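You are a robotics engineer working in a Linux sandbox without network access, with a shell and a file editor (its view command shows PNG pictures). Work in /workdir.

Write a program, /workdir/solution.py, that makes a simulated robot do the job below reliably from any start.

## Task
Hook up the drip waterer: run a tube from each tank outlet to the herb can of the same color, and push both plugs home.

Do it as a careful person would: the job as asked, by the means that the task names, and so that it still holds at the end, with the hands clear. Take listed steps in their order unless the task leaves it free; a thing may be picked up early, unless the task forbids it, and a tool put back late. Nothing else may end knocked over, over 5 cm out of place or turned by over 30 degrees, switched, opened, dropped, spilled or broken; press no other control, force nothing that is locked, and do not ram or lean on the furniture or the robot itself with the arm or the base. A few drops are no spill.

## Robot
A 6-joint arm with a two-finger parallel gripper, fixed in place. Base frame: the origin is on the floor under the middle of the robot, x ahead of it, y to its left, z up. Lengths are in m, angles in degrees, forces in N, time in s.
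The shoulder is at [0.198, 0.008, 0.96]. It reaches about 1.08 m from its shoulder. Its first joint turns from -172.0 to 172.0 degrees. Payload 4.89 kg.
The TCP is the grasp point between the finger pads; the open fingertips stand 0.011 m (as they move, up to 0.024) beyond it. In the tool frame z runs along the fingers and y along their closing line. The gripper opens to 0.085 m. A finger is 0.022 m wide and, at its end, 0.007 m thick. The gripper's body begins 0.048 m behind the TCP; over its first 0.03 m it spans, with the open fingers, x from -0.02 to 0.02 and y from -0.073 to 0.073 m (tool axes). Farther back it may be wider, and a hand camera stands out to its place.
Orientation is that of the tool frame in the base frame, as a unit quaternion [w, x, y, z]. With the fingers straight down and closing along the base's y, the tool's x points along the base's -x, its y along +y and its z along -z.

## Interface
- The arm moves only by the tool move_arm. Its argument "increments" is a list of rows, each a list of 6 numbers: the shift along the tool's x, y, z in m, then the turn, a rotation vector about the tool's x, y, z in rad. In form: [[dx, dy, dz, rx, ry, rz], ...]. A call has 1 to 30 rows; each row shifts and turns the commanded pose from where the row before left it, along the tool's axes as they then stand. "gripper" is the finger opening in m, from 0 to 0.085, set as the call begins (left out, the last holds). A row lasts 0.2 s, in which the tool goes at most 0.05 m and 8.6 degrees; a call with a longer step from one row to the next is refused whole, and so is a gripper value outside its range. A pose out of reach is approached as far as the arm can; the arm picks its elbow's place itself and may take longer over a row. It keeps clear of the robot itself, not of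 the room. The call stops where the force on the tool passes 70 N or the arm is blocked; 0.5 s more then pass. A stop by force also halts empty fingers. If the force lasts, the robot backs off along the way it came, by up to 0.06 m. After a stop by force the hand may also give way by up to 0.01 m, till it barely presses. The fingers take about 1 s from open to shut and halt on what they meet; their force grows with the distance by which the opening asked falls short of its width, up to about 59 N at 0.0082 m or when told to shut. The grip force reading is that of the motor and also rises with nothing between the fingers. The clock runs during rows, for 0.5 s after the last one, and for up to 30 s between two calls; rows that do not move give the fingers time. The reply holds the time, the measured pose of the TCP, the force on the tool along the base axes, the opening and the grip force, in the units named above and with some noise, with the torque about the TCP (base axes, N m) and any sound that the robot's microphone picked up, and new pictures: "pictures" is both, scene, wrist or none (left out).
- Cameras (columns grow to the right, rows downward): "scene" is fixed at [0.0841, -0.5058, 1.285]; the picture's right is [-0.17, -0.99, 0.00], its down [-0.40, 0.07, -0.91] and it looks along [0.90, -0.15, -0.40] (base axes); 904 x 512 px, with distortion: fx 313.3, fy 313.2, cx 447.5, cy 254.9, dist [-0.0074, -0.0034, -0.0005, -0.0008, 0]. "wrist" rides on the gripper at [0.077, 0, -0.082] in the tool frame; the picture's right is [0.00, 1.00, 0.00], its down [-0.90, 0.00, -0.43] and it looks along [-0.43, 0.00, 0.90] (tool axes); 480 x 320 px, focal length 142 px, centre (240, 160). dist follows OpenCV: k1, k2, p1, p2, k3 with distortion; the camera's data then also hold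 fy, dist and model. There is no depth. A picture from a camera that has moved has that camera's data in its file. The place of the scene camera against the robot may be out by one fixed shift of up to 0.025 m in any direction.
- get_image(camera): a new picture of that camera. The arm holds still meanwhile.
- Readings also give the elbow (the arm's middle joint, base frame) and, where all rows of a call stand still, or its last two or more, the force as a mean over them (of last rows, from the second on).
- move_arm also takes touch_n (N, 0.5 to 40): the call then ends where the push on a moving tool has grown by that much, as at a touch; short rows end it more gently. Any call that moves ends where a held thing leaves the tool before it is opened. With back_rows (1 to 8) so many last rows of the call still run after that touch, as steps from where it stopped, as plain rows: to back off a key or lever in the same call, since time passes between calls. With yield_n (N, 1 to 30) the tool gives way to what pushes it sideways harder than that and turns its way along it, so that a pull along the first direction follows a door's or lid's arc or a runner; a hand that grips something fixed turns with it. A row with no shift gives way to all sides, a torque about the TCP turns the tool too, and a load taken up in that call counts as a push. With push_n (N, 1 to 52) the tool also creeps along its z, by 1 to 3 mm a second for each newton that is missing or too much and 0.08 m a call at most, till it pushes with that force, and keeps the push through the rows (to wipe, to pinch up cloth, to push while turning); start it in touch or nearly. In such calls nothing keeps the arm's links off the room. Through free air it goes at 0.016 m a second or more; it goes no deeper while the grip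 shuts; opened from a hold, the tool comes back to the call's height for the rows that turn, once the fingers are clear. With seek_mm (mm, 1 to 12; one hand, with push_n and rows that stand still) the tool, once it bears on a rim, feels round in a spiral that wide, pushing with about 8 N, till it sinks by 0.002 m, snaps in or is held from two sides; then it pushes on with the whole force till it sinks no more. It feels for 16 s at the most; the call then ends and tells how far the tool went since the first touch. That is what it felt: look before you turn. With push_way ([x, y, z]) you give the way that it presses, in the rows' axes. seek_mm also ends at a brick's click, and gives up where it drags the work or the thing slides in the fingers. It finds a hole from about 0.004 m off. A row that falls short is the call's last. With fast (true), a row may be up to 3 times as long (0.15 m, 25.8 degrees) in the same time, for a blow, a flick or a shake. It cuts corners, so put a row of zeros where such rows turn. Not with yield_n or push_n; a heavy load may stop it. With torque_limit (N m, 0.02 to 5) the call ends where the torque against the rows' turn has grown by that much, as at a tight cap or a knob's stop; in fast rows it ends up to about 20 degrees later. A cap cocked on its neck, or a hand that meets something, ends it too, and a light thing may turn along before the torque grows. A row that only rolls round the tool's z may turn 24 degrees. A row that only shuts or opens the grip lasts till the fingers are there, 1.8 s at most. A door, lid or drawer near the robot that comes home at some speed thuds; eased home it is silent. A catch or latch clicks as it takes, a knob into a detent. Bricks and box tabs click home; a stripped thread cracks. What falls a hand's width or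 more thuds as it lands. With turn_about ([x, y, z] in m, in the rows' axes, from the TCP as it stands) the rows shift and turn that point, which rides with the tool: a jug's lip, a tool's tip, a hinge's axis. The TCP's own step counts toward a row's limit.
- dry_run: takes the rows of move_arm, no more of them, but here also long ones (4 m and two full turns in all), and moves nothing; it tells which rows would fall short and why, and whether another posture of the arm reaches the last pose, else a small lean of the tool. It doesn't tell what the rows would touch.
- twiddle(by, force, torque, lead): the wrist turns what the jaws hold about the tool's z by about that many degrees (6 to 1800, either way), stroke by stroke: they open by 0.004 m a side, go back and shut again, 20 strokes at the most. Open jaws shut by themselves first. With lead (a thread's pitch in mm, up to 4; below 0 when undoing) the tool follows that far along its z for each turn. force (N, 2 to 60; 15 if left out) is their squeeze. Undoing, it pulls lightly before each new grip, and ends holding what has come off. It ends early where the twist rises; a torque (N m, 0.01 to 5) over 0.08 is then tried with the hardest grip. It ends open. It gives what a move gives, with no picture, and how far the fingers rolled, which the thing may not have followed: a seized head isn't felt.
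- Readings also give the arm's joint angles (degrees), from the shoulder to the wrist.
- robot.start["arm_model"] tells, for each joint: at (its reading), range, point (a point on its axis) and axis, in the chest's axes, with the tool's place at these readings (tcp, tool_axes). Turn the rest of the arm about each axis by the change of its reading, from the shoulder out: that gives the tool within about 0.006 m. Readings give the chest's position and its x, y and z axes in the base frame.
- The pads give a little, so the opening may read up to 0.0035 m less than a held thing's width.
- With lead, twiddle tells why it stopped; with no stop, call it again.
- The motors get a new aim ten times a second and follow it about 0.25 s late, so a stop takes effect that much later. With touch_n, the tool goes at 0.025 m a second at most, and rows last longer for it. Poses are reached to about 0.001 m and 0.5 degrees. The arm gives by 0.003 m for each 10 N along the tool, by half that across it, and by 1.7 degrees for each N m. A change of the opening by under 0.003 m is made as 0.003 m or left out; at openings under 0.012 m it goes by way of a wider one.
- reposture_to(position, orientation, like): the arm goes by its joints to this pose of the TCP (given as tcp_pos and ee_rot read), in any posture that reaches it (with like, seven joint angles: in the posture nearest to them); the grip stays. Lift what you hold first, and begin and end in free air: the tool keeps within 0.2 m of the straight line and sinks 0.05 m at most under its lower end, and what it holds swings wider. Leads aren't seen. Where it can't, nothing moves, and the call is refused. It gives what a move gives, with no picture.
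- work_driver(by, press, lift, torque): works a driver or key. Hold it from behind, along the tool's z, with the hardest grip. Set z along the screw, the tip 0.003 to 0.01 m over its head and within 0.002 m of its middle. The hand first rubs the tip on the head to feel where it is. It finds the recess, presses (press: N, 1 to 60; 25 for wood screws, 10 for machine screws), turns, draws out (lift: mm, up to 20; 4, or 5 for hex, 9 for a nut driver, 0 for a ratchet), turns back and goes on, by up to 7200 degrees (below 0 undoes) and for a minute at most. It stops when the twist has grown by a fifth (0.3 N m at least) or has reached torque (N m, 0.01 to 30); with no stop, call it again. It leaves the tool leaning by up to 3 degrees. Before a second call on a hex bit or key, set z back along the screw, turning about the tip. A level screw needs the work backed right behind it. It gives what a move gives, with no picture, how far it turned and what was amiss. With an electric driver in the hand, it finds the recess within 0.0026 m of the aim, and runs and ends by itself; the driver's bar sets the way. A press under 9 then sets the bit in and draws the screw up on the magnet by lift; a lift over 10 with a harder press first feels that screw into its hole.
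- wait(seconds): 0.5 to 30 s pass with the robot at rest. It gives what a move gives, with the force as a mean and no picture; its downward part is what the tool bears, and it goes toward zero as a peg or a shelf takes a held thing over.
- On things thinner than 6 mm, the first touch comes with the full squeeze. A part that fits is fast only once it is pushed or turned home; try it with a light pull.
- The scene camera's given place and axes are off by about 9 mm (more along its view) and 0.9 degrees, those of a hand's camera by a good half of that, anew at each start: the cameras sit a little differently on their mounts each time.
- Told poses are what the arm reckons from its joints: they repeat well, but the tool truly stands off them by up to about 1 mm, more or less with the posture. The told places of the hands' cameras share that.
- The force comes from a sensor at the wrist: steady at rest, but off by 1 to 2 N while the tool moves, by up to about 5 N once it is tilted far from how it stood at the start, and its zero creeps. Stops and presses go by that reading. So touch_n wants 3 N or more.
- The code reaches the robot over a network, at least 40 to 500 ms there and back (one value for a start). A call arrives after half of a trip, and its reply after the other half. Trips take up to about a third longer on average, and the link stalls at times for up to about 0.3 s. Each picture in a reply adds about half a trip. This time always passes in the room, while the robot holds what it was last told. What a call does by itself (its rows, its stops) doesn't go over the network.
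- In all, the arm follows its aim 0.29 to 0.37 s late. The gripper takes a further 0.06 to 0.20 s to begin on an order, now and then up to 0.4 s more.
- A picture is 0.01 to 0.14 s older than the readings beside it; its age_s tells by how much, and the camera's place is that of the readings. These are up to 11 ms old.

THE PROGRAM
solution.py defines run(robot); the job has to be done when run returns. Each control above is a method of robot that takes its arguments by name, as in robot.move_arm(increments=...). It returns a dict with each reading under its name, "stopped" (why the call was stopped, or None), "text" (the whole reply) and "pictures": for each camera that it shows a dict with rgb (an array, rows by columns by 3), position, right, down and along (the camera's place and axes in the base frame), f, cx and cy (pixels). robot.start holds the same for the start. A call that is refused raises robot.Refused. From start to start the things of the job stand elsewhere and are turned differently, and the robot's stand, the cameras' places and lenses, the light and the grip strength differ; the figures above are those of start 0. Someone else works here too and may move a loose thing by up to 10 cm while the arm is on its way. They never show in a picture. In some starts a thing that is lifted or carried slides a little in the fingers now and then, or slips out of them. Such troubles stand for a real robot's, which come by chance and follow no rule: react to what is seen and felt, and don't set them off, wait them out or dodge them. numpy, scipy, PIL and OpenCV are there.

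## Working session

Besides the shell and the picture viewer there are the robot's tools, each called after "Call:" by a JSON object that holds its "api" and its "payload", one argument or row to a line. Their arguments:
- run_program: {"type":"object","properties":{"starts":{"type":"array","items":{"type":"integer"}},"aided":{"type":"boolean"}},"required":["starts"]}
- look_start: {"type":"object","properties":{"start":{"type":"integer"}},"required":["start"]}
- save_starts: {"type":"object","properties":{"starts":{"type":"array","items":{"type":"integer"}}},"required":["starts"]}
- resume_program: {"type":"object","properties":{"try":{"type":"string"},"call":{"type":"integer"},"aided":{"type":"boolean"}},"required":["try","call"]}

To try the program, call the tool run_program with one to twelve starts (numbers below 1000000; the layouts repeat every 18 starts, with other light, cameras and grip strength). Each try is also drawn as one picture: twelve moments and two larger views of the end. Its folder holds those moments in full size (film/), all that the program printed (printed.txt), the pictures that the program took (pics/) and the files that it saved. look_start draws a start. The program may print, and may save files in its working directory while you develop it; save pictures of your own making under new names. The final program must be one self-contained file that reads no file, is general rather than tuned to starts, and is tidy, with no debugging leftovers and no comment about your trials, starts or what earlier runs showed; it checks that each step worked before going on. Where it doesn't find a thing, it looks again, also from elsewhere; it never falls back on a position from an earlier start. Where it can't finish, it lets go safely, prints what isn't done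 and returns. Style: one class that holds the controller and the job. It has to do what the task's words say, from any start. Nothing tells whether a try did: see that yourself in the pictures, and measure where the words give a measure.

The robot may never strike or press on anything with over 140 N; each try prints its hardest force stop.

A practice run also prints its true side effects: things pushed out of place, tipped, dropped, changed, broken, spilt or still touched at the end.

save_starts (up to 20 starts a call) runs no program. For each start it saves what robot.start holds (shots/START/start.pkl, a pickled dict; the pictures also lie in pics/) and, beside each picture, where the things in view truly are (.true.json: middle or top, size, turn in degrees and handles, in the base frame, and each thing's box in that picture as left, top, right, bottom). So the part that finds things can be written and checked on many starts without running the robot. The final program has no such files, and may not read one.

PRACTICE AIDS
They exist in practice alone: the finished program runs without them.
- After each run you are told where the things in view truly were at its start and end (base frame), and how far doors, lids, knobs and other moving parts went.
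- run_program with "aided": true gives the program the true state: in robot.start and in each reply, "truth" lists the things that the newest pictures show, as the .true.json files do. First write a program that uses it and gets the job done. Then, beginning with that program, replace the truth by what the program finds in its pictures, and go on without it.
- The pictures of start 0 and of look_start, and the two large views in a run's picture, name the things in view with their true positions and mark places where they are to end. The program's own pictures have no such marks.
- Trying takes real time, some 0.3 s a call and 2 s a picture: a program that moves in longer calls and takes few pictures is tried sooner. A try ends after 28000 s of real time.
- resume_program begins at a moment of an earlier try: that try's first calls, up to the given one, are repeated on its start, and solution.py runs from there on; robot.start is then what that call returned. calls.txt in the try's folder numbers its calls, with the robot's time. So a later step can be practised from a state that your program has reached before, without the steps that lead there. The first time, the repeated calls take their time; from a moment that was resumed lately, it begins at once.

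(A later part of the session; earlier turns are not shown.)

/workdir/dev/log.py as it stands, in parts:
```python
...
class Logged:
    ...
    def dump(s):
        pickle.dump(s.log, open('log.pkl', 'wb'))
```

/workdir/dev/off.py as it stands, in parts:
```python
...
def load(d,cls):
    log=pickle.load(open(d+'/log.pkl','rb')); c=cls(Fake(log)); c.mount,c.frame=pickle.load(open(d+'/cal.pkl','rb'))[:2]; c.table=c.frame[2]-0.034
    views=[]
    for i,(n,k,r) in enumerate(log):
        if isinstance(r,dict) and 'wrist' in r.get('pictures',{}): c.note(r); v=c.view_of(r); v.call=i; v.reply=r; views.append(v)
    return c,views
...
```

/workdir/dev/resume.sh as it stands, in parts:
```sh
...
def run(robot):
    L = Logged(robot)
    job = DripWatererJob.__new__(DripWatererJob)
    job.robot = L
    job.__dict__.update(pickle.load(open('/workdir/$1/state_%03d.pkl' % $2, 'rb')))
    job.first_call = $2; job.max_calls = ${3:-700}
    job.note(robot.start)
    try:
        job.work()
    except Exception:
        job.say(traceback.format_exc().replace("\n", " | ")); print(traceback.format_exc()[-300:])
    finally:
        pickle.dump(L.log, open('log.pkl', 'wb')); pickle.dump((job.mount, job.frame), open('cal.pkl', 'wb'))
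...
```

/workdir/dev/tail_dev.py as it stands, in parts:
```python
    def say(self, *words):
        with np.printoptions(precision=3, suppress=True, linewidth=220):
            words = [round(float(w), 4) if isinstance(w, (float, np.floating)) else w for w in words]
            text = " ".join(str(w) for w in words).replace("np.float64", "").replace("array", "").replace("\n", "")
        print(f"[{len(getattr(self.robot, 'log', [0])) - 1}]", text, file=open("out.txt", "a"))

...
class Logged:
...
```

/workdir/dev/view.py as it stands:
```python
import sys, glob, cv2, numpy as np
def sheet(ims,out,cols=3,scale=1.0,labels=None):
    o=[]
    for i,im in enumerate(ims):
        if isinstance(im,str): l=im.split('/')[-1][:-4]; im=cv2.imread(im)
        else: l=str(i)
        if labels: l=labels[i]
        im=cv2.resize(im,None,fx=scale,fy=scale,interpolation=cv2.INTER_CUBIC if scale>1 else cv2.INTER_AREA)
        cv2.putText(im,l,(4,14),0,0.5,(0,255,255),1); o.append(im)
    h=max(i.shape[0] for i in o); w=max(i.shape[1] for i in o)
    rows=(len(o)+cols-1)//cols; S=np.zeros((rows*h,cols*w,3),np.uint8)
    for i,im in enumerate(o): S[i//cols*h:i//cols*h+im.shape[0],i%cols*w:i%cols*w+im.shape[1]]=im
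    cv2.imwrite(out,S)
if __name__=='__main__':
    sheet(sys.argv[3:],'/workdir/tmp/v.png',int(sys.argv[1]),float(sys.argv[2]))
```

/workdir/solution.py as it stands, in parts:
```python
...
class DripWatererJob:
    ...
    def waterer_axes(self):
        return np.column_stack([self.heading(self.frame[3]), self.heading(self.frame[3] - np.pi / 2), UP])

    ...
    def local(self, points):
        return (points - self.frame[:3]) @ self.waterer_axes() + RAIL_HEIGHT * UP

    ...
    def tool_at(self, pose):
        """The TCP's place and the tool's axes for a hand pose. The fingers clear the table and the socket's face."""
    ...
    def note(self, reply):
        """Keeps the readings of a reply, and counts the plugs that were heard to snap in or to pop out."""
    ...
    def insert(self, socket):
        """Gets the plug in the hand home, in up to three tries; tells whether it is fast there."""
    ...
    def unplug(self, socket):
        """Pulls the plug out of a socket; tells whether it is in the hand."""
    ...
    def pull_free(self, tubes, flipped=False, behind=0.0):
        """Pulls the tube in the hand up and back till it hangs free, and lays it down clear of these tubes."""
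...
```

```bash
cd /workdir && sed -n 134,144p keep/final_v9.py; cat > dev/fresume.sh <<'EOF'
#!/bin/bash
# dev/fresume.sh statefile "filled" expfile: goes on from a moment of a try that has no checkpoints of its own
cd /workdir && cat dev/parts/*.py dev/tail_dev.py > solution.py && cat >> solution.py <<EOT

def run(robot):
    from scipy.optimize import least_squares as lsq
    L = Logged(robot)
    job = DripWatererJob.__new__(DripWatererJob)
    job.robot = L
    job.__dict__.update(pickle.load(open('/workdir/$1', 'rb')))
    job.filled = set($2); job.setbacks = []; job.strangers = []; job.in_vain = 0; job.last_can = None; job.flanks = set()
    job.note(robot.start)
    def miss(p):
        pos, axes = job.tool_at(p)
        return np.r_[pos - job.pos, 0.1 * (axes - job.axes).ravel()]
    job.pose = lsq(miss, np.r_[job.local(job.pos), 0, 0.1, 0]).x
    job.say("pose", job.pose)
    try:
        experiment(job)
    except Exception:
        job.say(traceback.format_exc().replace("\n", " | ")); print(traceback.format_exc()[-300:])
    finally:
        pickle.dump(L.log, open('log.pkl', 'wb')); pickle.dump((job.mount, job.frame), open('cal.pkl', 'wb'))
EOT
cat $3 >> solution.py; python3 -m py_compile solution.py
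EOF
chmod +x dev/fresume.sh
cat > tmp/x1.py <<'EOF'


def experiment(job):
    plain = job.travel
    def travel(*poses, **kw):
        r = plain(*poses, **kw)
        job.say("travel to", poses[-1], kw.get("touch_n"), "->", job.pose, "F", job.force @ job.waterer_axes(), "gap", job.gap, r["stopped"], r.get("heard"))
        return r
    job.travel = travel
    job.say(job.table.__dict__)
    if job.unplug(5):
        job.robot.get_image(camera="scene")
        job.pull_free([])
    job.robot.get_image(camera="scene")
EOF
python3 - <<'EOF'
import pickle,sys
sys.path.insert(0,'/workdir/dev')
from types import SimpleNamespace
s=pickle.load(open('/workdir/runs/048_start1037/state_515.pkl','rb'))
print(s['outlet_of'],s['filled'],s['table'],s['frame'])
EOF
dev/fresume.sh runs/048_start1037/state_515.pkl "[0,1,2,3,4,5,9,7,11,8,13]" tmp/x1.py
```

```text
    def tool_at(self, pose):
        """The TCP's place and the tool's axes for a hand pose. The fingers clear the table and the socket's face."""
        ahead, right, up, turn, tilt, roll = pose
        yaw = self.frame[3] - turn
        axes = self.leaning(yaw, tilt)
        tip = ((PLUG_NOSE - 0.0045 - FINGER_HALF * np.cos(tilt)) * self.heading(yaw)
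               + (0.0015 + FINGER_HALF * np.sin(tilt) - PLUG_RADIUS) * UP)
        rolled = Rotation.from_rotvec(roll * self.heading(yaw)).as_matrix()
        return self.spot(ahead, right, up) + rolled @ (tip - FINGER_REACH * axes[:, 2]), rolled @ axes

    @staticmethod
{0: 9, 1: 7, 2: 11, 3: 8, 4: 13, 5: 10, 6: 12} {0, 1, 2, 3, 4, 7, 8, 9, 11, 13} namespace(front=np.float64(-0.2834999999999999), left=np.float64(-0.40350000000000386), right=0.45) [ 0.7297091  -0.0057688   0.77430469 -0.00128204  0.0640824   0.09970938
  0.12419074]
```

Call:
{"api": "resume_program", "payload": {
  "try": "047_start1037",
  "call": 594,
  "aided": true
}}

```text
start 1037: the program ran to its end; ended at 1764 s after 22 calls; force stops 0; side effects: none; picture: runs/049_start1037/film.png
truly, at the start (base frame, m): drip tube middle [0.659, 0.286, 0.743]; tube plug middle [0.743, 0.353, 0.747], turned -62.0 degrees; tube plug middle [0.762, 0.317, 0.747], turned -62.0 degrees; drip tube middle [0.583, 0.174, 0.743]; tube plug middle [0.687, 0.201, 0.747], turned -86.0 degrees; tube plug middle [0.69, 0.162, 0.747], turned -86.0 degrees; drip tube middle [0.566, 0.093, 0.743]; tube plug middle [0.672, 0.112, 0.747], turned -91.0 degrees; tube plug middle [0.671, 0.072, 0.747], turned -91.0 degrees; drip tube middle [0.597, -0.029, 0.743]; tube plug middle [0.701, 0.0, 0.747], turned -85.0 degrees; tube plug middle [0.704, -0.04, 0.747], turned -85.0 degrees; drip tube middle [0.565, -0.095, 0.743]; tube plug middle [0.671, -0.084, 0.747], turned -94.0 degrees; tube plug middle [0.668, -0.124, 0.747], turned -94.0 degrees; drip tube middle [0.574, -0.179, 0.743]
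truly, at the end (base frame, m): tube plug middle [0.82, 0.059, 0.898], turned -91.0 degrees; tube plug middle [0.72, 0.187, 0.774], turned -89.0 degrees; drip tube middle [0.701, 0.186, 0.84]; tube plug middle [0.72, 0.123, 0.774], turned -91.0 degrees; drip tube middle [0.71, -0.022, 0.835]; tube plug middle [0.82, -0.069, 0.898], turned -91.0 degrees; tube plug middle [0.72, 0.059, 0.774], turned -89.0 degrees; drip tube middle [0.475, -0.127, 0.695]; tube plug middle [0.448, -0.122, 0.54], turned -2.0 degrees; tube plug middle [0.619, -0.14, 0.748], turned 122.0 degrees; drip tube middle [0.691, 0.075, 0.843]; drip tube middle [0.693, -0.158, 0.825]; tube plug middle [0.82, -0.197, 0.898], turned -90.0 degrees; drip tube middle [0.591, -0.35, 0.743]; tube plug middle [0.67, -0.277, 0.747], turned -58.0 degrees; tube plug middle [0.691, -0.311, 0.747], turned -58.0 degrees
```

```bash
cd /workdir && cp keep/final_v9.py solution.py && cut -c1-260 runs/049_start1037/out.txt; ls runs/049_start1037/pics; python3 dev/view.py 1 1.2 $(ls runs/049_start1037/pics/*scene.png | tail -2)
```

```text
[0] pose [-0.16   0.36   0.15   0.003  0.14   0.   ]
[0] {'front': (-0.2834999999999999), 'left': (-0.40350000000000386), 'right': 0.45}
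[0] unplug 5
[1] travel to [-0.16   0.36   0.069  0.003  0.14   0.   ] None -> [-0.16   0.36   0.069  0.003  0.14   0.   ] F [0.201 1.    0.   ] gap 0.0161 None None
[2] travel to [-0.15   0.128  0.069  0.     0.314  0.   ] None -> [-0.15   0.128  0.069  0.     0.314  0.   ] F [ 0.202  1.6   -1.3  ] gap 0.0279 None None
[3] travel to [-0.011  0.128  0.069  0.     0.314  0.   ] None -> [-0.011  0.128  0.069  0.     0.314  0.   ] F [-1.34   0.092 -1.91 ] gap 0.0279 None None
[4] travel to [-0.011  0.128  0.052  0.     0.314  0.   ] None -> [-0.011  0.128  0.052  0.     0.314  0.   ] F [ 0.401  0.999 -0.1  ] gap 0.0279 None None
[5] travel to [-0.011  0.128  0.034  0.     0.314  0.   ] 7 -> [-0.011  0.128  0.034  0.     0.314  0.   ] F [-0.201 -0.5    0.9  ] gap 0.0285 None None
[6]  seated gap 0.0149
[8]   pull 0.0149 pop None
[9] STOPPED [-0.076  0.128  0.034  0.     0.314  0.   ] [ 0.3  0.1 -0.7] stopped in row 5: the force on the tool changed by as much a
[9] travel to [-0.104  0.128  0.034  0.     0.314  0.   ] 7 -> [-0.076  0.128  0.034  0.     0.314  0.   ] F [ 0.3 -0.1 -0.7] gap 0.0152 stopped in row 5: the force on the tool changed by as much as was asked; the commanded pose now lies on the row's line, as 
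[11] STOPPED [-0.079  0.128  0.038  0.     0.295  0.   ] [ 1.8  0.9 -0.4] stopped in row 2: the force on the tool changed by as much a
[11] travel to [-0.23   0.128  0.47   0.     0.     0.   ] 4 -> [-0.079  0.128  0.038  0.     0.295  0.   ] F [ 1.799 -0.902 -0.4  ] gap 0.0152 stopped in row 2: the force on the tool changed by as much as was asked; the commanded pose now lies on the row's li
[12] STOPPED [-0.078  0.126  0.018  0.     0.295  0.   ] [ 2.9  4.  14.2] stopped in row 2: the force on the tool changed by as much a
[12] travel to [-0.079  0.128 -0.002  0.     0.295  0.   ] None -> [-0.078  0.126  0.018  0.     0.295  0.   ] F [ 2.895 -4.004 14.2  ] gap 0.0056 stopped in row 2: the force on the tool changed by as much as was asked; the commanded pose now lies on the row's
[13] STOPPED [-0.077  0.125  0.02   0.     0.295  0.   ] [1.6 2.7 1.9] stopped in row 2: the force on the tool changed by as much a
[13] travel to [-0.23   0.178  0.47   0.     0.     0.   ] 4 -> [-0.077  0.125  0.02   0.     0.295  0.   ] F [ 1.597 -2.702  1.9  ] gap 0.0025 stopped in row 2: the force on the tool changed by as much as was asked; the commanded pose now lies on the row's li
[14] STOPPED [-0.076  0.125  0.02   0.     0.295  0.   ] [1.2 2.1 1.1] stopped in row 1: the force on the tool changed by as much a
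[14] travel to [-0.077  0.125 -0.02   0.     0.295  0.   ] None -> [-0.076  0.125  0.02   0.     0.295  0.   ] F [ 1.197 -2.102  1.1  ] gap 0.0025 stopped in row 1: the force on the tool changed by as much as was asked; the commanded pose now lies on the row's
[15] STOPPED [-0.09   0.117  0.033  0.     0.245  0.   ] [ 4.6  2.2 -1.1] stopped in row 4: the force on the tool changed by as much a
[15] travel to [-0.23   0.078  0.47   0.     0.     0.   ] 4 -> [-0.09   0.117  0.033  0.     0.245  0.   ] F [ 4.597 -2.206 -1.1  ] gap 0.0025 stopped in row 4: the force on the tool changed by as much as was asked; the commanded pose now lies on the row's li
[16] STOPPED [-0.089  0.115  0.02   0.     0.245  0.   ] [3.7 2.3 0.8] stopped in row 2: the force on the tool changed by as much a
[16] travel to [-0.09   0.117 -0.007  0.     0.245  0.   ] None -> [-0.089  0.115  0.02   0.     0.245  0.   ] F [ 3.697 -2.305  0.8  ] gap 0.0025 stopped in row 2: the force on the tool changed by as much as was asked; the commanded pose now lies on the row's
[17] STOPPED [-0.1    0.111  0.038  0.     0.245  0.   ] [ 7.9  4.  -1.1] stopped in row 2: the force on the tool changed by as much a
[17] travel to [-0.13   0.115  0.06   0.     0.245  0.   ] None -> [-0.1    0.111  0.038  0.     0.245  0.   ] F [ 7.895 -4.01  -1.1  ] gap 0.0025 stopped in row 2: the force on the tool changed by as much as was asked; the commanded pose now lies on the row's
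[18] travel to [-0.1    0.111  0.026  0.     0.245  0.   ] None -> [-0.1    0.111  0.026  0.     0.245  0.   ] F [ 8.794 -4.811  0.8  ] gap 0.0025 None None
[19] STOPPED [-0.096  0.108  0.014  0.     0.245  0.   ] [5.1 2.9 0.8] stopped in row 5: the force on the tool changed by as much a
[19] travel to [-0.1    0.111  0.009  0.     0.245  0.   ] 7 -> [-0.096  0.108  0.014  0.     0.245  0.   ] F [ 5.096 -2.907  0.8  ] gap 0.0025 stopped in row 5: the force on the tool changed by as much as was asked; the commanded pose now lies on the row's li
[21] travel to [-0.096  0.108  0.049  0.     0.245  0.   ] None -> [-0.096  0.108  0.049  0.     0.245  0.   ] F [-0.299  0.7   -1.7  ] gap 0.0264 None None
659_wrist.json
659_wrist.png
667_scene.json
667_scene.png
679_scene.json
679_scene.png
```

View /workdir/tmp/v.png

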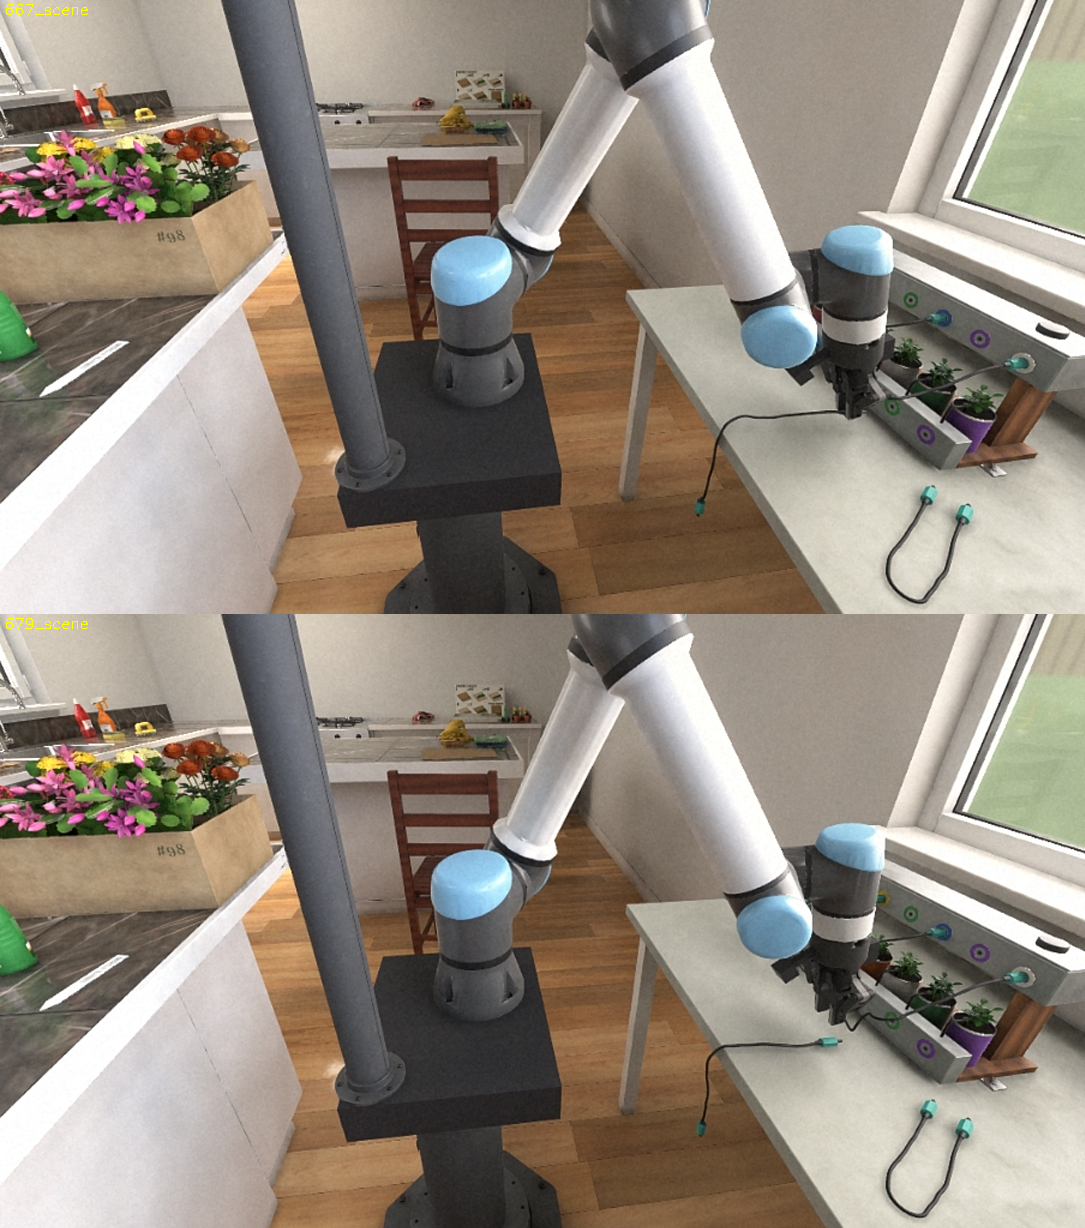

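```bash
cd /workdir && sed -n 651,683p solution.py; sed -n 684,783p solution.py; sed -n 1068,1154p solution.py
```

```text
    def find_plugs(self, views):
        """The plugs that lie about, on the table or on top of others; each rules out the fits that overlap it."""
        ahead, right = self.map_grid()
        on_table = ((ahead < -0.006) | (np.abs(right) > RAIL_HALF + 0.005)) & (np.abs(right) < WORK_HALF + 0.01)
        seated = (ahead > -0.025) & np.any([np.abs(right - self.seat(socket)[RIGHT]) < 0.015
                                            for socket in self.filled if socket < SOCKETS], 0)
        turns = rad(np.arange(0, 360, 6))
        along, across = self.unit(turns), self.unit(turns + np.pi / 2)
        centres, fits = [], []
        for up in PLUG_RADIUS + np.array([0] if len(views) == 1 else [0, 0.005, 0.011, 0.018]):
            teal = self.blend(views, lambda view: view.teal, lambda view: view.open, up)
            dark = self.blend(views, lambda view: view.dark, lambda view: view.open, up)
            core = (cv2.blur(teal, (5, 5)) > 0.6) & on_table & ~(seated & (up > 0.015))
            places = np.stack([ahead[core], right[core]], -1)
            centres.append(np.c_[places, np.full(len(places), up)])
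            fits.append(self.plug_fit(teal, dark, places, turns) - 10 * (up - PLUG_RADIUS))
        centres, fit = np.concatenate(centres), np.concatenate(fits)
        centres, ups = centres[:, :2], centres[:, 2]
        plugs = []
        while fit.size and fit.max() > 0.85 and len(plugs) < 2 * SOCKETS - len(self.filled):
            i, k = np.unravel_index(np.argmax(fit), fit.shape)
            near = (np.linalg.norm(centres - centres[i], axis=1) < 0.006) & (ups == ups[i])
            share = np.where(near[:, None] & (along @ along[k] > 0.95), np.maximum(fit - fit[i, k] + 0.08, 0), 0)
            way = share.sum(0) @ along
            plugs.append(Rec(at=share.sum(1) @ centres / share.sum(), turn=np.arctan2(way[1], way[0]), up=ups[i]))
            eye = np.average([self.local(self.camera(view)[0]) for view in views], 0,
                             [self.read(view.sharp, centres[i]) for view in views])
            slant = (ups - ups[i])[:, None] * (centres[i] - eye[:2]) / eye[2]
            for reach in (-0.005, 0, 0.005):
                offset = (centres + slant)[:, None] + reach * along - centres[i]
                fit[np.hypot(np.maximum(np.abs(offset @ along[k]) - 0.006, 0), offset @ across[k]) < 0.0115] = 0
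        return plugs

    def follow(self, chart, plug):
        """Follows the tube from a plug to a little past its middle, in all likely ways at once.

        Gives, for each step, the states (ahead, right, up, heading, length, cost) and the state before each.
        """
        bends, climbs = map(np.ravel, np.meshgrid(rad([0, -5, 5, -11, 11, -18, 18, -27, 27]), [0, -0.002, 0.002]))
        tail = plug.at - PLUG_HALF * self.unit(plug.turn)
        state = np.array([[*(tail + side * self.unit(plug.turn + np.pi / 2)), plug.up + lift, plug.turn + np.pi, 0,
                           (side / 0.003) ** 2 + (lift / 0.005) ** 2]
                          for side in (-0.002, 0, 0.002) for lift in (-0.004, -0.002, 0, 0.002, 0.004, 0.008)])
        history = [(state, np.zeros(len(state), int))]
        for n in range(1, int((TUBE_LENGTH / 2 + 0.04) / STRIDE)):
            parent = np.repeat(np.arange(len(state)), len(bends))
            bend, climb = np.tile(bends, len(state)), np.tile(climbs, len(state))
            state = state[parent]
            state[:, 3] += bend
            state[:, :2] += STRIDE * self.unit(state[:, 3])
            state[:, 2] += climb
            state[:, 4] += np.hypot(STRIDE, climb)
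            supple = rad(14 + 16 * np.exp(-((state[:, 4] - TUBE_LENGTH / 2) / 0.035) ** 2))
            state[:, 5] += (self.read(chart, state[:, :3]) * min(n / 4, 1) + (bend / supple) ** 2 + 100 * np.abs(climb)
                            + 10 * (state[:, 2] < 0.001))
            order = np.argsort(state[:, 5])[:6000]
            cells = (np.round(state[order, :3] / [CELL, CELL, 0.004]) @ [1e9, 1e6, 1e3]
                     + np.round(state[order, 3] / rad(8)) % 360)
            keep = order[np.sort(np.unique(cells, return_index=True)[1])[:700]]
            state = state[keep]
            history.append((state, parent[keep]))
        return history

    def trace_tubes(self, chart, plugs):
        """For two plugs that may share a tube, how unlikely that is and its course; for each plug, its first bit."""
        histories = [self.follow(chart, plug) for plug in plugs]
        half = round(TUBE_LENGTH / 2 / STRIDE)

        def meeting_point(state, side):
            return np.c_[state[:, :3] / 0.004, side * self.unit(state[:, 3]) / rad(25),
                         side * (state[:, 4] - TUBE_LENGTH / 2) / 0.012, np.sqrt(state[:, 5]) * (side > 0)]

        def course(history, n, i):
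            places = []
            for state, parents in history[n::-1]:
                places.append(state[i, :3])
                i = parents[i]
            return np.array(places)

        routes = {}
        for i, history in enumerate(histories):
            names = [(n, k) for n in range(half - 10, len(history)) for k in range(len(history[n][0]))]
            tree = cKDTree(meeting_point(np.concatenate([state for state, _ in history[half - 10:]]), 1))
            for j, other in enumerate(histories):
                state = other[half - 1][0]
                apart, found = tree.query(meeting_point(state, -1), distance_upper_bound=np.sqrt(2 * ALONE))
                k = np.argmin(apart ** 2 + state[:, 5])
                cost = apart[k] ** 2 + state[k, 5]
                if i != j and cost < routes.get((i, j), (2 * ALONE,))[0]:
                    way = np.concatenate([course(history, *names[found[k]])[::-1], course(other, half - 1, k)[1:]])
                    routes[i, j], routes[j, i] = (cost, way), (cost, way[::-1])
        stubs = [course(history, half - 10, 0)[::-1] for history in histories]
        return {pair: route for pair, route in routes.items() if pair[0] < pair[1]}, stubs

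    @staticmethod
    def pair_up(count, routes):
        """The likely ways to pair the plugs, best first, as (cost, pairs). No two tubes can share a stretch."""
        def shared(one, other):
            return max(np.sum(cdist(one * [1, 1, 0.6], other * [1, 1, 0.6]).min(1) < 0.0025) - 4, 0) * 0.8

        clash = {(p, q): shared(routes[p][1], routes[q][1]) for p in routes for q in routes if p[0] < q[0]}
        ways = [(0.0, [], tuple(range(count)))]
        least = [min([ALONE] + [cost / 2 for pair, (cost, _) in routes.items() if i in pair]) for i in range(count)]
        for first in range(count):
            grown = [way for way in ways if first not in way[2]]
            for cost, pairs, left in ways:
                if first in left:
                    grown.append((cost + ALONE, pairs, left[1:]))
                    grown += [(cost + routes[first, other][0] + sum(clash[pair, (first, other)] for pair in pairs),
                               pairs + [(first, other)], tuple(k for k in left[1:] if k != other))
                              for other in left if (first, other) in routes]
            ways = sorted(grown, key=lambda way: way[0] + sum(least[k] for k in way[2]))[:400]
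        return [way[:2] for way in ways]

    def measure_heights(self, views, course):
        """Sets a course's heights to those at which the views agree best on the dark line."""
        way = np.gradient(ndimage.gaussian_filter1d(course[:, :2], 1.5, axis=0, mode="nearest"), axis=0)
        normal = np.c_[self.unit(np.arctan2(way[:, 1], way[:, 0]) + np.pi / 2), np.zeros(len(way))]
        lifts, sides = np.arange(-0.006, 0.0061, 0.0005), np.arange(-0.007, 0.0071, 0.001)
        sight = course - self.local(np.mean([self.camera(view)[0] for view in views], 0))
        sight[:, 1] = 0
        points = (course[:, None, None] + lifts[:, None, None] * (sight / sight[:, 2:])[:, None, None]
                  + sides[:, None] * normal[:, None, None])
        world = self.spot(*np.moveaxis(points.reshape(len(course), -1, 3), -1, 0))
        darks = np.array([self.sample(view, world, view.dark) for view in views])
        weights = np.array([self.read(view.sharp, course[:, :2]) * self.sample(view, world, view.lit).min(1)
                            for view in views])[..., None] + 1e-9
        mean = (weights * darks).sum(0) / weights.sum(0)
        misfit = (weights * (darks - mean) ** 2).sum(0).reshape(points.shape[:-1]).sum(-1)
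        misfit = ndimage.gaussian_filter1d(misfit, 2.0, axis=0, mode="nearest") + 2e-3 * (lifts / 0.003) ** 2
        return course + lifts[np.argmin(misfit, 1)][:, None] * sight / sight[:, 2:]

    @staticmethod
    def plan_hold(self, scene, plug, wish, farthest=TUBE_LENGTH / 2 - 0.022, flips=(False, True)):
        """Where to take a plug's tube: as near the wished distance behind the plug as there is room for the fingers.

        The hand faces the plug, or away from it when flipped.
        """
        course = plug.course
        others = [tube for tube in scene.tubes if tube is not plug.tube]
        smooth = ndimage.gaussian_filter1d(course, 1.0, axis=0, mode="nearest")
        best = Rec(risk=np.inf)
        for n in range(3, min(len(course) - 3, int(farthest / STRIDE))):
            at, way = smooth[n, :2], smooth[n - 3] - smooth[n + 3]
            toward = np.arctan2(way[1], way[0])
            up = PLUG_RADIUS - 0.0005 + max(np.median(course[n - 2:n + 3, 2]) - 0.005, 0)
            near = others + [Rec(line=course[np.abs(np.arange(len(course)) - n) > 7])]
            base = (abs(n * STRIDE - wish) * 40 + 40 * (up - PLUG_RADIUS) + 2.5 * self.setbacks_at(at)
                    + np.clip(400 * self.among_arcs(at), 0, 8)
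                    + 3 * (1 - self.read(scene.dark, course[n - 1:n + 2, :2]).mean()) * (up < 0.012))
            if base > best.risk or self.from_edge(at) < 0.008:
                continue
            for opening in (0.018, 0.012):
                ground = self.footprint(at, toward, 0.0, opening / 2 + FINGER_THICKNESS, (-FINGER_HALF, FINGER_HALF))
                risk = (base + (0.018 - opening) * 100 + max(0.002 - self.from_plugs(ground, scene.loose), 0) * 1000
                        + min(max(0.002 - self.from_tubes(ground, near), 0) * 900, 4))
                for flipped in flips:
                    turn = self.wrap(toward + np.pi * flipped)
                    pose = np.r_[at + (FINGER_HALF + 0.0045 - PLUG_NOSE) * self.unit(turn), up, turn, 0, 0]
                    cost = risk + 0.1 * abs(turn)
                    if cost < best.risk and self.reachable(pose) and self.clearance(pose, opening) > 0.006:
                        best = Rec(plug=plug, pose=pose, flipped=flipped, at=at, opening=opening, risk=cost,
                                   behind=PLUG_HALF + n * STRIDE)
        return best

    @staticmethod
    def bend_of(plug):
        return plug.course[min(round(TUBE_LENGTH / 2 / STRIDE), len(plug.course) - 1), :2]

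    def swing_way(self, hold, angle, slide):
        """The hand's poses as it swings a leg about the tube's bend: a bit farther than the plug, which lags."""
        bend = self.bend_of(hold.plug)
        arm = hold.pose[:2] - bend
        way = []
        for share in np.linspace(0, 1, 5):
            swung = share * angle * (1.1 + 2 * hold.behind)
            place = bend + min(2 * share, 1) * slide + self.turned(arm, swung)
            turn = np.clip(hold.pose[TURN] + swung, *self.turn_range(hold.pose))
            way.append(self.within_reach(np.r_[place, hold.pose[HEIGHT] + 0.010 + 0.15 * hold.behind, turn, 0, 0]))
        return way

    def bed_cost(self, at, turn, plugs, tubes):
        """How hard a plug would be to take if it lay here, among these plugs and tubes."""
        pose = np.r_[at, PLUG_RADIUS, turn, rad(18), 0]
        ground = self.footprint(at, turn, 0, 0.025, (-0.03, 0.025))
        crowded = max(0.015 - self.from_plugs(ground, plugs), 0) + max(0.006 - self.from_tubes(ground, tubes), 0)
        cramped = 2 * max(0.025 - self.clearance(pose, 0.03), 0) + np.clip(self.among_arcs(at) + 0.025, 0, 0.05)
        return (crowded * 200 + cramped * 150 + max(-0.18 - at[AHEAD], 0) * 60
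                + 20 * (self.from_edge(at) < 0.04) + 20 * (not self.reachable(pose, 0.02)))

    def plan_swing(self, scene, hold, side):
        """How to swing the held leg about the tube's bend, and slide it lengthwise, so that its plug can be taken.

        Of two equal ways, the one toward this side is chosen. The more has been tried in vain, the farther it goes.
        """
        plug, mate = hold.plug, hold.plug.partner
        bend = self.bend_of(plug)
        way = (plug.at - bend) / np.linalg.norm(plug.at - bend)
        anchored = mate is not None and mate is scene.seated
        plugs = [other for other in scene.loose if other.tube is not plug.tube]
        tubes = [tube for tube in scene.tubes if tube is not plug.tube]
        options = []
        for angle in rad([0, -12, 12, -20, 20, -28, 28, -38, 38, -50, 50, -65, 65, -80, 80, -100, 100]):
            for slide in (0,) if anchored else (0, 0.03, -0.03, -0.06, -0.09):
                at = bend + slide * way + self.turned(plug.at - bend, angle)
                mates = [Rec(at=mate.at + slide * way, turn=mate.turn)] if mate and not anchored else []
                effort = abs(angle) * 1.2 + abs(slide) * 12 - 0.4 * side * np.sign(at[RIGHT] - plug.at[RIGHT])
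                too_little = max(min(0.03 + 0.02 * self.in_vain, 0.12) - np.linalg.norm(at - plug.at), 0)
                over_edge = slide < 0 and self.from_edge(bend + slide * way) < -0.02
                cost = self.bed_cost(at, self.wrap(plug.turn + angle), plugs + mates, tubes)
                cost += effort + too_little * 150 + over_edge * 8
                if mate:
                    across = self.turned(mate.at - bend, np.pi / 2) / np.linalg.norm(mate.at - bend)
                    before, after = (hold.at - bend) @ across, (at - bend - slide * way) @ across
                    cost += 12 * (before * np.sign(after) < -0.005) + max(0.06 - abs(after), 0) * 60
                poses = self.swing_way(hold, angle, slide * way)
                depths = [self.depth_in_arcs(pose) for pose in poses]
                options.append(Rec(cost=cost + (max(depths) - depths[0]) * 100, way=poses))
        return min(options, key=lambda option: option.cost)
```

```bash
cd /workdir && grep -A1 -B1 "^\[44[56]\]" runs/048_start1037/out.txt | cut -c1-250; python3 - <<'EOF'
import pickle
L=pickle.load(open('/workdir/runs/048_start1037/log.pkl','rb'))
for i in (445,446): print(i,L[i][2]['text'][:700].replace('\n',' | '))
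EOF
for d in runs/03[0-9]_* runs/04[0-8]_*; do [ -f $d/out.txt ] && { a=$(grep -c "\] PULL" $d/out.txt); b=$(grep -c "\] unplug" $d/out.txt); c=$(grep -c "\] START" $d/out.txt); e=$(grep "\] FINISH" $d/out.txt | sed -E 's/.*FINISH [0-9] \[ *([-0-9.]+).*/\1/' | awk '$1<-0.24' | wc -l); [ $c -ge 5 ] && echo -n "$(basename $d):P$a,U$b,E$e "; }; done; echo; cat dev/evlook.py | head -30
```

```text
[444] pick [-0.306 -0.128] 0.0075 [-142.379   18.       0.   ] 0.03 0.0
[446] FAILED to take the plug
[454] look 5 costs [32. 23. 22.] doubt [0. 0. 0.] top [0.038 0.007 0.006] under []
445 clock: 1256.8 | tcp_pos: [0.4321, 0.116, 0.9118] | ee_rot: [-0.05, 0.935, -0.318, -0.15] | force: [-0.6, 0.5, -0.8] | moment: [-0.03, -0.06, 0.03] | finger_gap: 0.0301 | grasp_force: 0.2 | joint angles: [-8.6, -0.9, 0.0, 124.2, 107.2, 81.3, -152.3] | elbow: [0.0539, 0.0081, 1.385] | joints allow a turn about the tool's z of: [320.0, -20.0] | chest position: [-0.0, -0.0, 0.9599] | chest axes: [[1.0, 0.0, 0.0], [0.0, 1.0, 0.0], [0.0, 0.0, 1.0]]
446 clock: 1259.3 | tcp_pos: [0.432, 0.1173, 0.8021] | ee_rot: [-0.05, 0.934, -0.319, -0.151] | force: [-0.5, 0.4, -0.8] | mean force: [-0.15, 0.38, -1.29] | moment: [-0.04, -0.08, 0.02] | finger_gap: 0.0301 | grasp_force: 0.2 | joint angles: [-8.5, 12.0, 0.0, 131.6, 127.5, 81.3, -152.0] | elbow: [0.1491, -0.006, 1.3761] | joints allow a turn about the tool's z of: [320.0, -20.0] | chest position: [-0.0, -0.0, 0.9599] | chest axes: [[1.0, 0.0, 0.0], [0.0, 1.0, 0.0], [0.0, 0.0, 1.0]]
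030_start38:P0,U0,E0 030_start39:P0,U0,E0 030_start42:P0,U0,E0 030_start45:P0,U0,E0 030_start47:P0,U0,E0 030_start51:P0,U0,E0 031_start54:P0,U1,E0 031_start56:P5,U2,E0 031_start57:P0,U0,E0 031_start59:P0,U2,E0 031_start60:P0,U0,E0 031_start62:P0,U0,E0 031_start63:P0,U0,E0 031_start65:P1,U1,E0 033_start74:P0,U0,E0 033_start75:P0,U0,E0 033_start78:P0,U0,E0 033_start81:P0,U0,E0 034_start74:P0,U0,E0 034_start78:P0,U0,E0 034_start81:P0,U0,E0 034_start85:P0,U0,E0 035_start74:P0,U0,E0 035_start78:P0,U0,E0 035_start81:P1,U0,E0 035_start85:P0,U0,E0 045_start113:P0,U0,E0 045_start229:P0,U0,E0 045_start240:P0,U0,E0 045_start253:P0,U0,E0 045_start255:P0,U0,E0 045_start257:P0,U0,E0 045_start302:P0,U0,E0 045_start32:P0,U0,E0 045_start325:P0,U0,E0 045_start343:P0,U0,E0 045_start67:P0,U0,E0 045_start68:P0,U0,E0 048_start1037:P1,U0,E4 
import sys,glob,pickle,time,os; sys.path.insert(0,'/workdir/dev')
os.environ['OMP_NUM_THREADS']='1'
from job import *
cv2.setNumThreads(1)
class Fake:
    def __init__(s,start): s.start=start; s.Refused=Exception
def setup(f):
    k=pickle.load(open(f,'rb')); c=DripWatererJob(Fake(k['start'])); c.mount,c.frame=k['cal'][:2]; c.table=c.frame[2]-RAIL_HEIGHT
    c.filled=k['filled']; c.outlet_of={0:9,1:7,2:11,3:8,4:13,5:10,6:12}
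    return c,k,[c.develop(c.view_of(r)) for r in k['replies']]
def truth(c,k):
    P=[];pairs=set()
    for r in k['replies']:
        T=r['truth']; ids=[]
        for t in T:
            if t['name']!='tube plug': ids.append(None if t['name']=='drip tube' else -1); continue
            p=c.local(np.array(t['centre'])); d=[np.linalg.norm(p-q[:3]) for q in P]
            if d and min(d)<0.005: ids.append(int(np.argmin(d)))
            else: P.append(np.r_[p,t.get('tilt',90)]); ids.append(len(P)-1)
        for a,b,e in zip(ids,ids[1:],ids[2:]):
            if a is None and b is not None and e is not None and b>=0 and e>=0: pairs.add((b,e))
    return np.array(P),pairs
def one(f):
    c,k,V=setup(f); t0=time.time(); sc=c.read_table(V,k['socket']); dt=time.time()-t0
    P,pairs=truth(c,k); plugs=sc.loose+([sc.seated] if sc.seated else [])
    cv2.imwrite(f[:-4]+'.png',sc.picture)
    m={}; err=[]
    for i,p in enumerate(P):
        d=[np.linalg.norm(p[:2]-q.at) for q in plugs]
        if d and min(d)<0.011 and p[2]<0.06:
```

```bash
cd /workdir && cat dev/ed.py; grep -n "def course" -B3 -A24 dev/parts/40_table.py | head -40; grep -n "scene = Rec" -B2 -A4 dev/parts/40_table.py; grep -n "def finish_tube" -A30 dev/parts/70_job.py; grep -n "def pull_free" -A26 dev/parts/60_act.py; grep -n "def plan_lift" -A14 dev/parts/50_plan.py
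```

```text
P='/workdir/dev/parts/'
def sub(path, old, new, count=1):
    s=open(P+path).read(); assert s.count(old)>=1, (path, old[:60]); open(P+path,'w').write(s.replace(old,new,count))
def between(path, start, end, new):
    s=open(P+path).read(); i=s.index(start); j=s.index(end,i) if end else len(s); open(P+path,'w').write(s[:i]+new+s[j:])
167-            return np.c_[state[:, :3] / 0.004, side * self.unit(state[:, 3]) / rad(25),
168-                         side * (state[:, 4] - TUBE_LENGTH / 2) / 0.012, np.sqrt(state[:, 5]) * (side > 0)]
169-
170:        def course(history, n, i):
171-            places = []
172-            for state, parents in history[n::-1]:
173-                places.append(state[i, :3])
174-                i = parents[i]
175-            return np.array(places)
176-
177-        routes = {}
178-        for i, history in enumerate(histories):
179-            names = [(n, k) for n in range(half - 10, len(history)) for k in range(len(history[n][0]))]
180-            tree = cKDTree(meeting_point(np.concatenate([state for state, _ in history[half - 10:]]), 1))
181-            for j, other in enumerate(histories):
182-                state = other[half - 1][0]
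183-                apart, found = tree.query(meeting_point(state, -1), distance_upper_bound=np.sqrt(2 * ALONE))
184-                k = np.argmin(apart ** 2 + state[:, 5])
185-                cost = apart[k] ** 2 + state[k, 5]
186-                if i != j and cost < routes.get((i, j), (2 * ALONE,))[0]:
187-                    way = np.concatenate([course(history, *names[found[k]])[::-1], course(other, half - 1, k)[1:]])
188-                    routes[i, j], routes[j, i] = (cost, way), (cost, way[::-1])
189-        stubs = [course(history, half - 10, 0)[::-1] for history in histories]
190-        return {pair: route for pair, route in routes.items() if pair[0] < pair[1]}, stubs
191-
192-    @staticmethod
193-    def pair_up(count, routes):
194-        """The likely ways to pair the plugs, best first, as (cost, pairs). No two tubes can share a stretch."""
297-                               for rise in self.crossings(tube.line, other.line) if rise < 0.0015]
298-        dark = self.blend(views, lambda view: view.dark, lambda view: view.lit, TUBE_RADIUS + 0.001)
299:        scene = Rec(loose=loose, seated=seated, tubes=tubes, dark=dark, views=views)
300-        self.show(scene)
301-        return scene
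302-
303-    def sweep(self, stops):
32:    def finish_tube(self, scene, can):
33-        """Takes one step toward getting the other plug of this can's tube into its tank outlet."""
34-        own, plug = scene.seated.tube, scene.seated.partner
35-        self.say("FINISH", can, plug and plug.at, plug and plug.doubt, "under", len(own.lies_under))
36-        self.strangers = [(other, 0.6 * odds) for other, odds in scene.seated.odds]
37-        singles = [other for other in scene.loose if other.partner is None]
38-        if plug is None and len(singles) == 1 and len(scene.loose) == 2 * SOCKETS - len(self.filled):
39-            plug = singles[0]
40-            plug.doubt = 0.0
41-        if (plug is None and self.in_vain > 0) or self.in_vain > 8:
42-            if self.unplug(can):
43-                self.pull_free([tube for tube in scene.tubes if len(tube.ends) == 2 and tube is not own])
44-            return
45-        if plug is None:
46-            return
47-        lift = self.plan_lift(scene)
48-        if lift.risk < 9 and self.in_vain < 5 and self.lift_off(scene, lift):
49-            return
50-        if lift.risk < 9 and self.in_vain < 3:
51-            return
52-        grip = self.plan_grip(scene, plug, self.outlet_of[can])
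53-        if grip.risk > 4 + 0.5 * self.in_vain or plug.doubt > 0.2 + 0.1 * self.in_vain:
54-            self.say(" risk", grip.risk)
55-            self.draw_aside(scene, plug, self.free_side(self.seat(can)[RIGHT]))
56-        elif self.plug_in(grip):
57-            self.last_can, self.strangers = can, []
58-
59-    def still_on_table(self, plug):
60-        """Whether the tube from a plug in a can's socket still has its bend on the table and ends in a loose plug."""
61-        middle = plug.course[round(0.14 / STRIDE):round(0.24 / STRIDE)]
62-        return plug.partner is not None and middle[:, HEIGHT].max() < 0.02 and middle[:, AHEAD].min() < -0.14
341:    def pull_free(self, tubes, flipped=False, behind=0.0):
342-        """Pulls the tube in the hand up and back till it hangs free, and lays it down clear of these tubes."""
343-        start = self.changed(self.pose, tilt=0, roll=0)
344-        for sway in (0, 0.05, -0.05):
345-            way = [self.changed(start, ahead=ahead, right=np.clip(start[RIGHT] + sway, -0.25, 0.25), up=up)
346-                   for ahead, up in ((-0.17, 0.11), (-0.21, 0.25), (-0.23, 0.47)) if up > self.pose[HEIGHT] - 0.03]
347-            stopped = self.travel(*map(self.within_reach, way), step=0.008, touch_n=4)["stopped"]
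348-            if self.gap < 0.002:
349-                return
350-            if not stopped:
351-                top, *down = self.plan_lane(tubes, flipped, behind)
352-                abreast = self.within_reach(self.changed(top, ahead=self.pose[AHEAD], up=self.pose[HEIGHT]))
353-                if not self.travel(abreast, top, step=0.015, rest=10)["stopped"]:
354-                    self.travel(*down, step=0.012)
355-                break
356-            self.travel(self.changed(self.pose, up=self.pose[HEIGHT] - 0.04))
357-        else:
358-            self.travel(self.changed(self.pose, ahead=-0.13, up=0.06))
359-        self.lower_to(self.changed(self.pose, up=PLUG_RADIUS + 0.001))
360-        self.let_go(0.026)
361-
242:    def plan_lift(self, scene):
243-        """How to take, beside its bend, a loose tube that lies on the one being hooked up, or one on top of that."""
244-        own = scene.seated.tube
245-        options = [Rec(risk=np.inf)]
246-        higher = [top for cover in own.lies_under for top in cover.lies_under]
247-        for indirect, tubes in enumerate((own.lies_under, higher)):
248-            for tube in tubes:
249-                for plug in tube.ends if tube is not own and len(tube.ends) == 2 else []:
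250-                    hold = self.plan_hold(scene, plug, TUBE_LENGTH / 2 - 0.038, flips=[False])
251-                    hold.risk += 1.5 * indirect + 3 * any(top is not own for top in tube.lies_under)
252-                    options.append(hold)
253-        return min(options, key=lambda hold: hold.risk)
254-
255-    def plan_landing(self, scene, hold):
256-        """Where to lay a tube held beside its bend, off the one being hooked up: the pose as its plugs touch down."""
```

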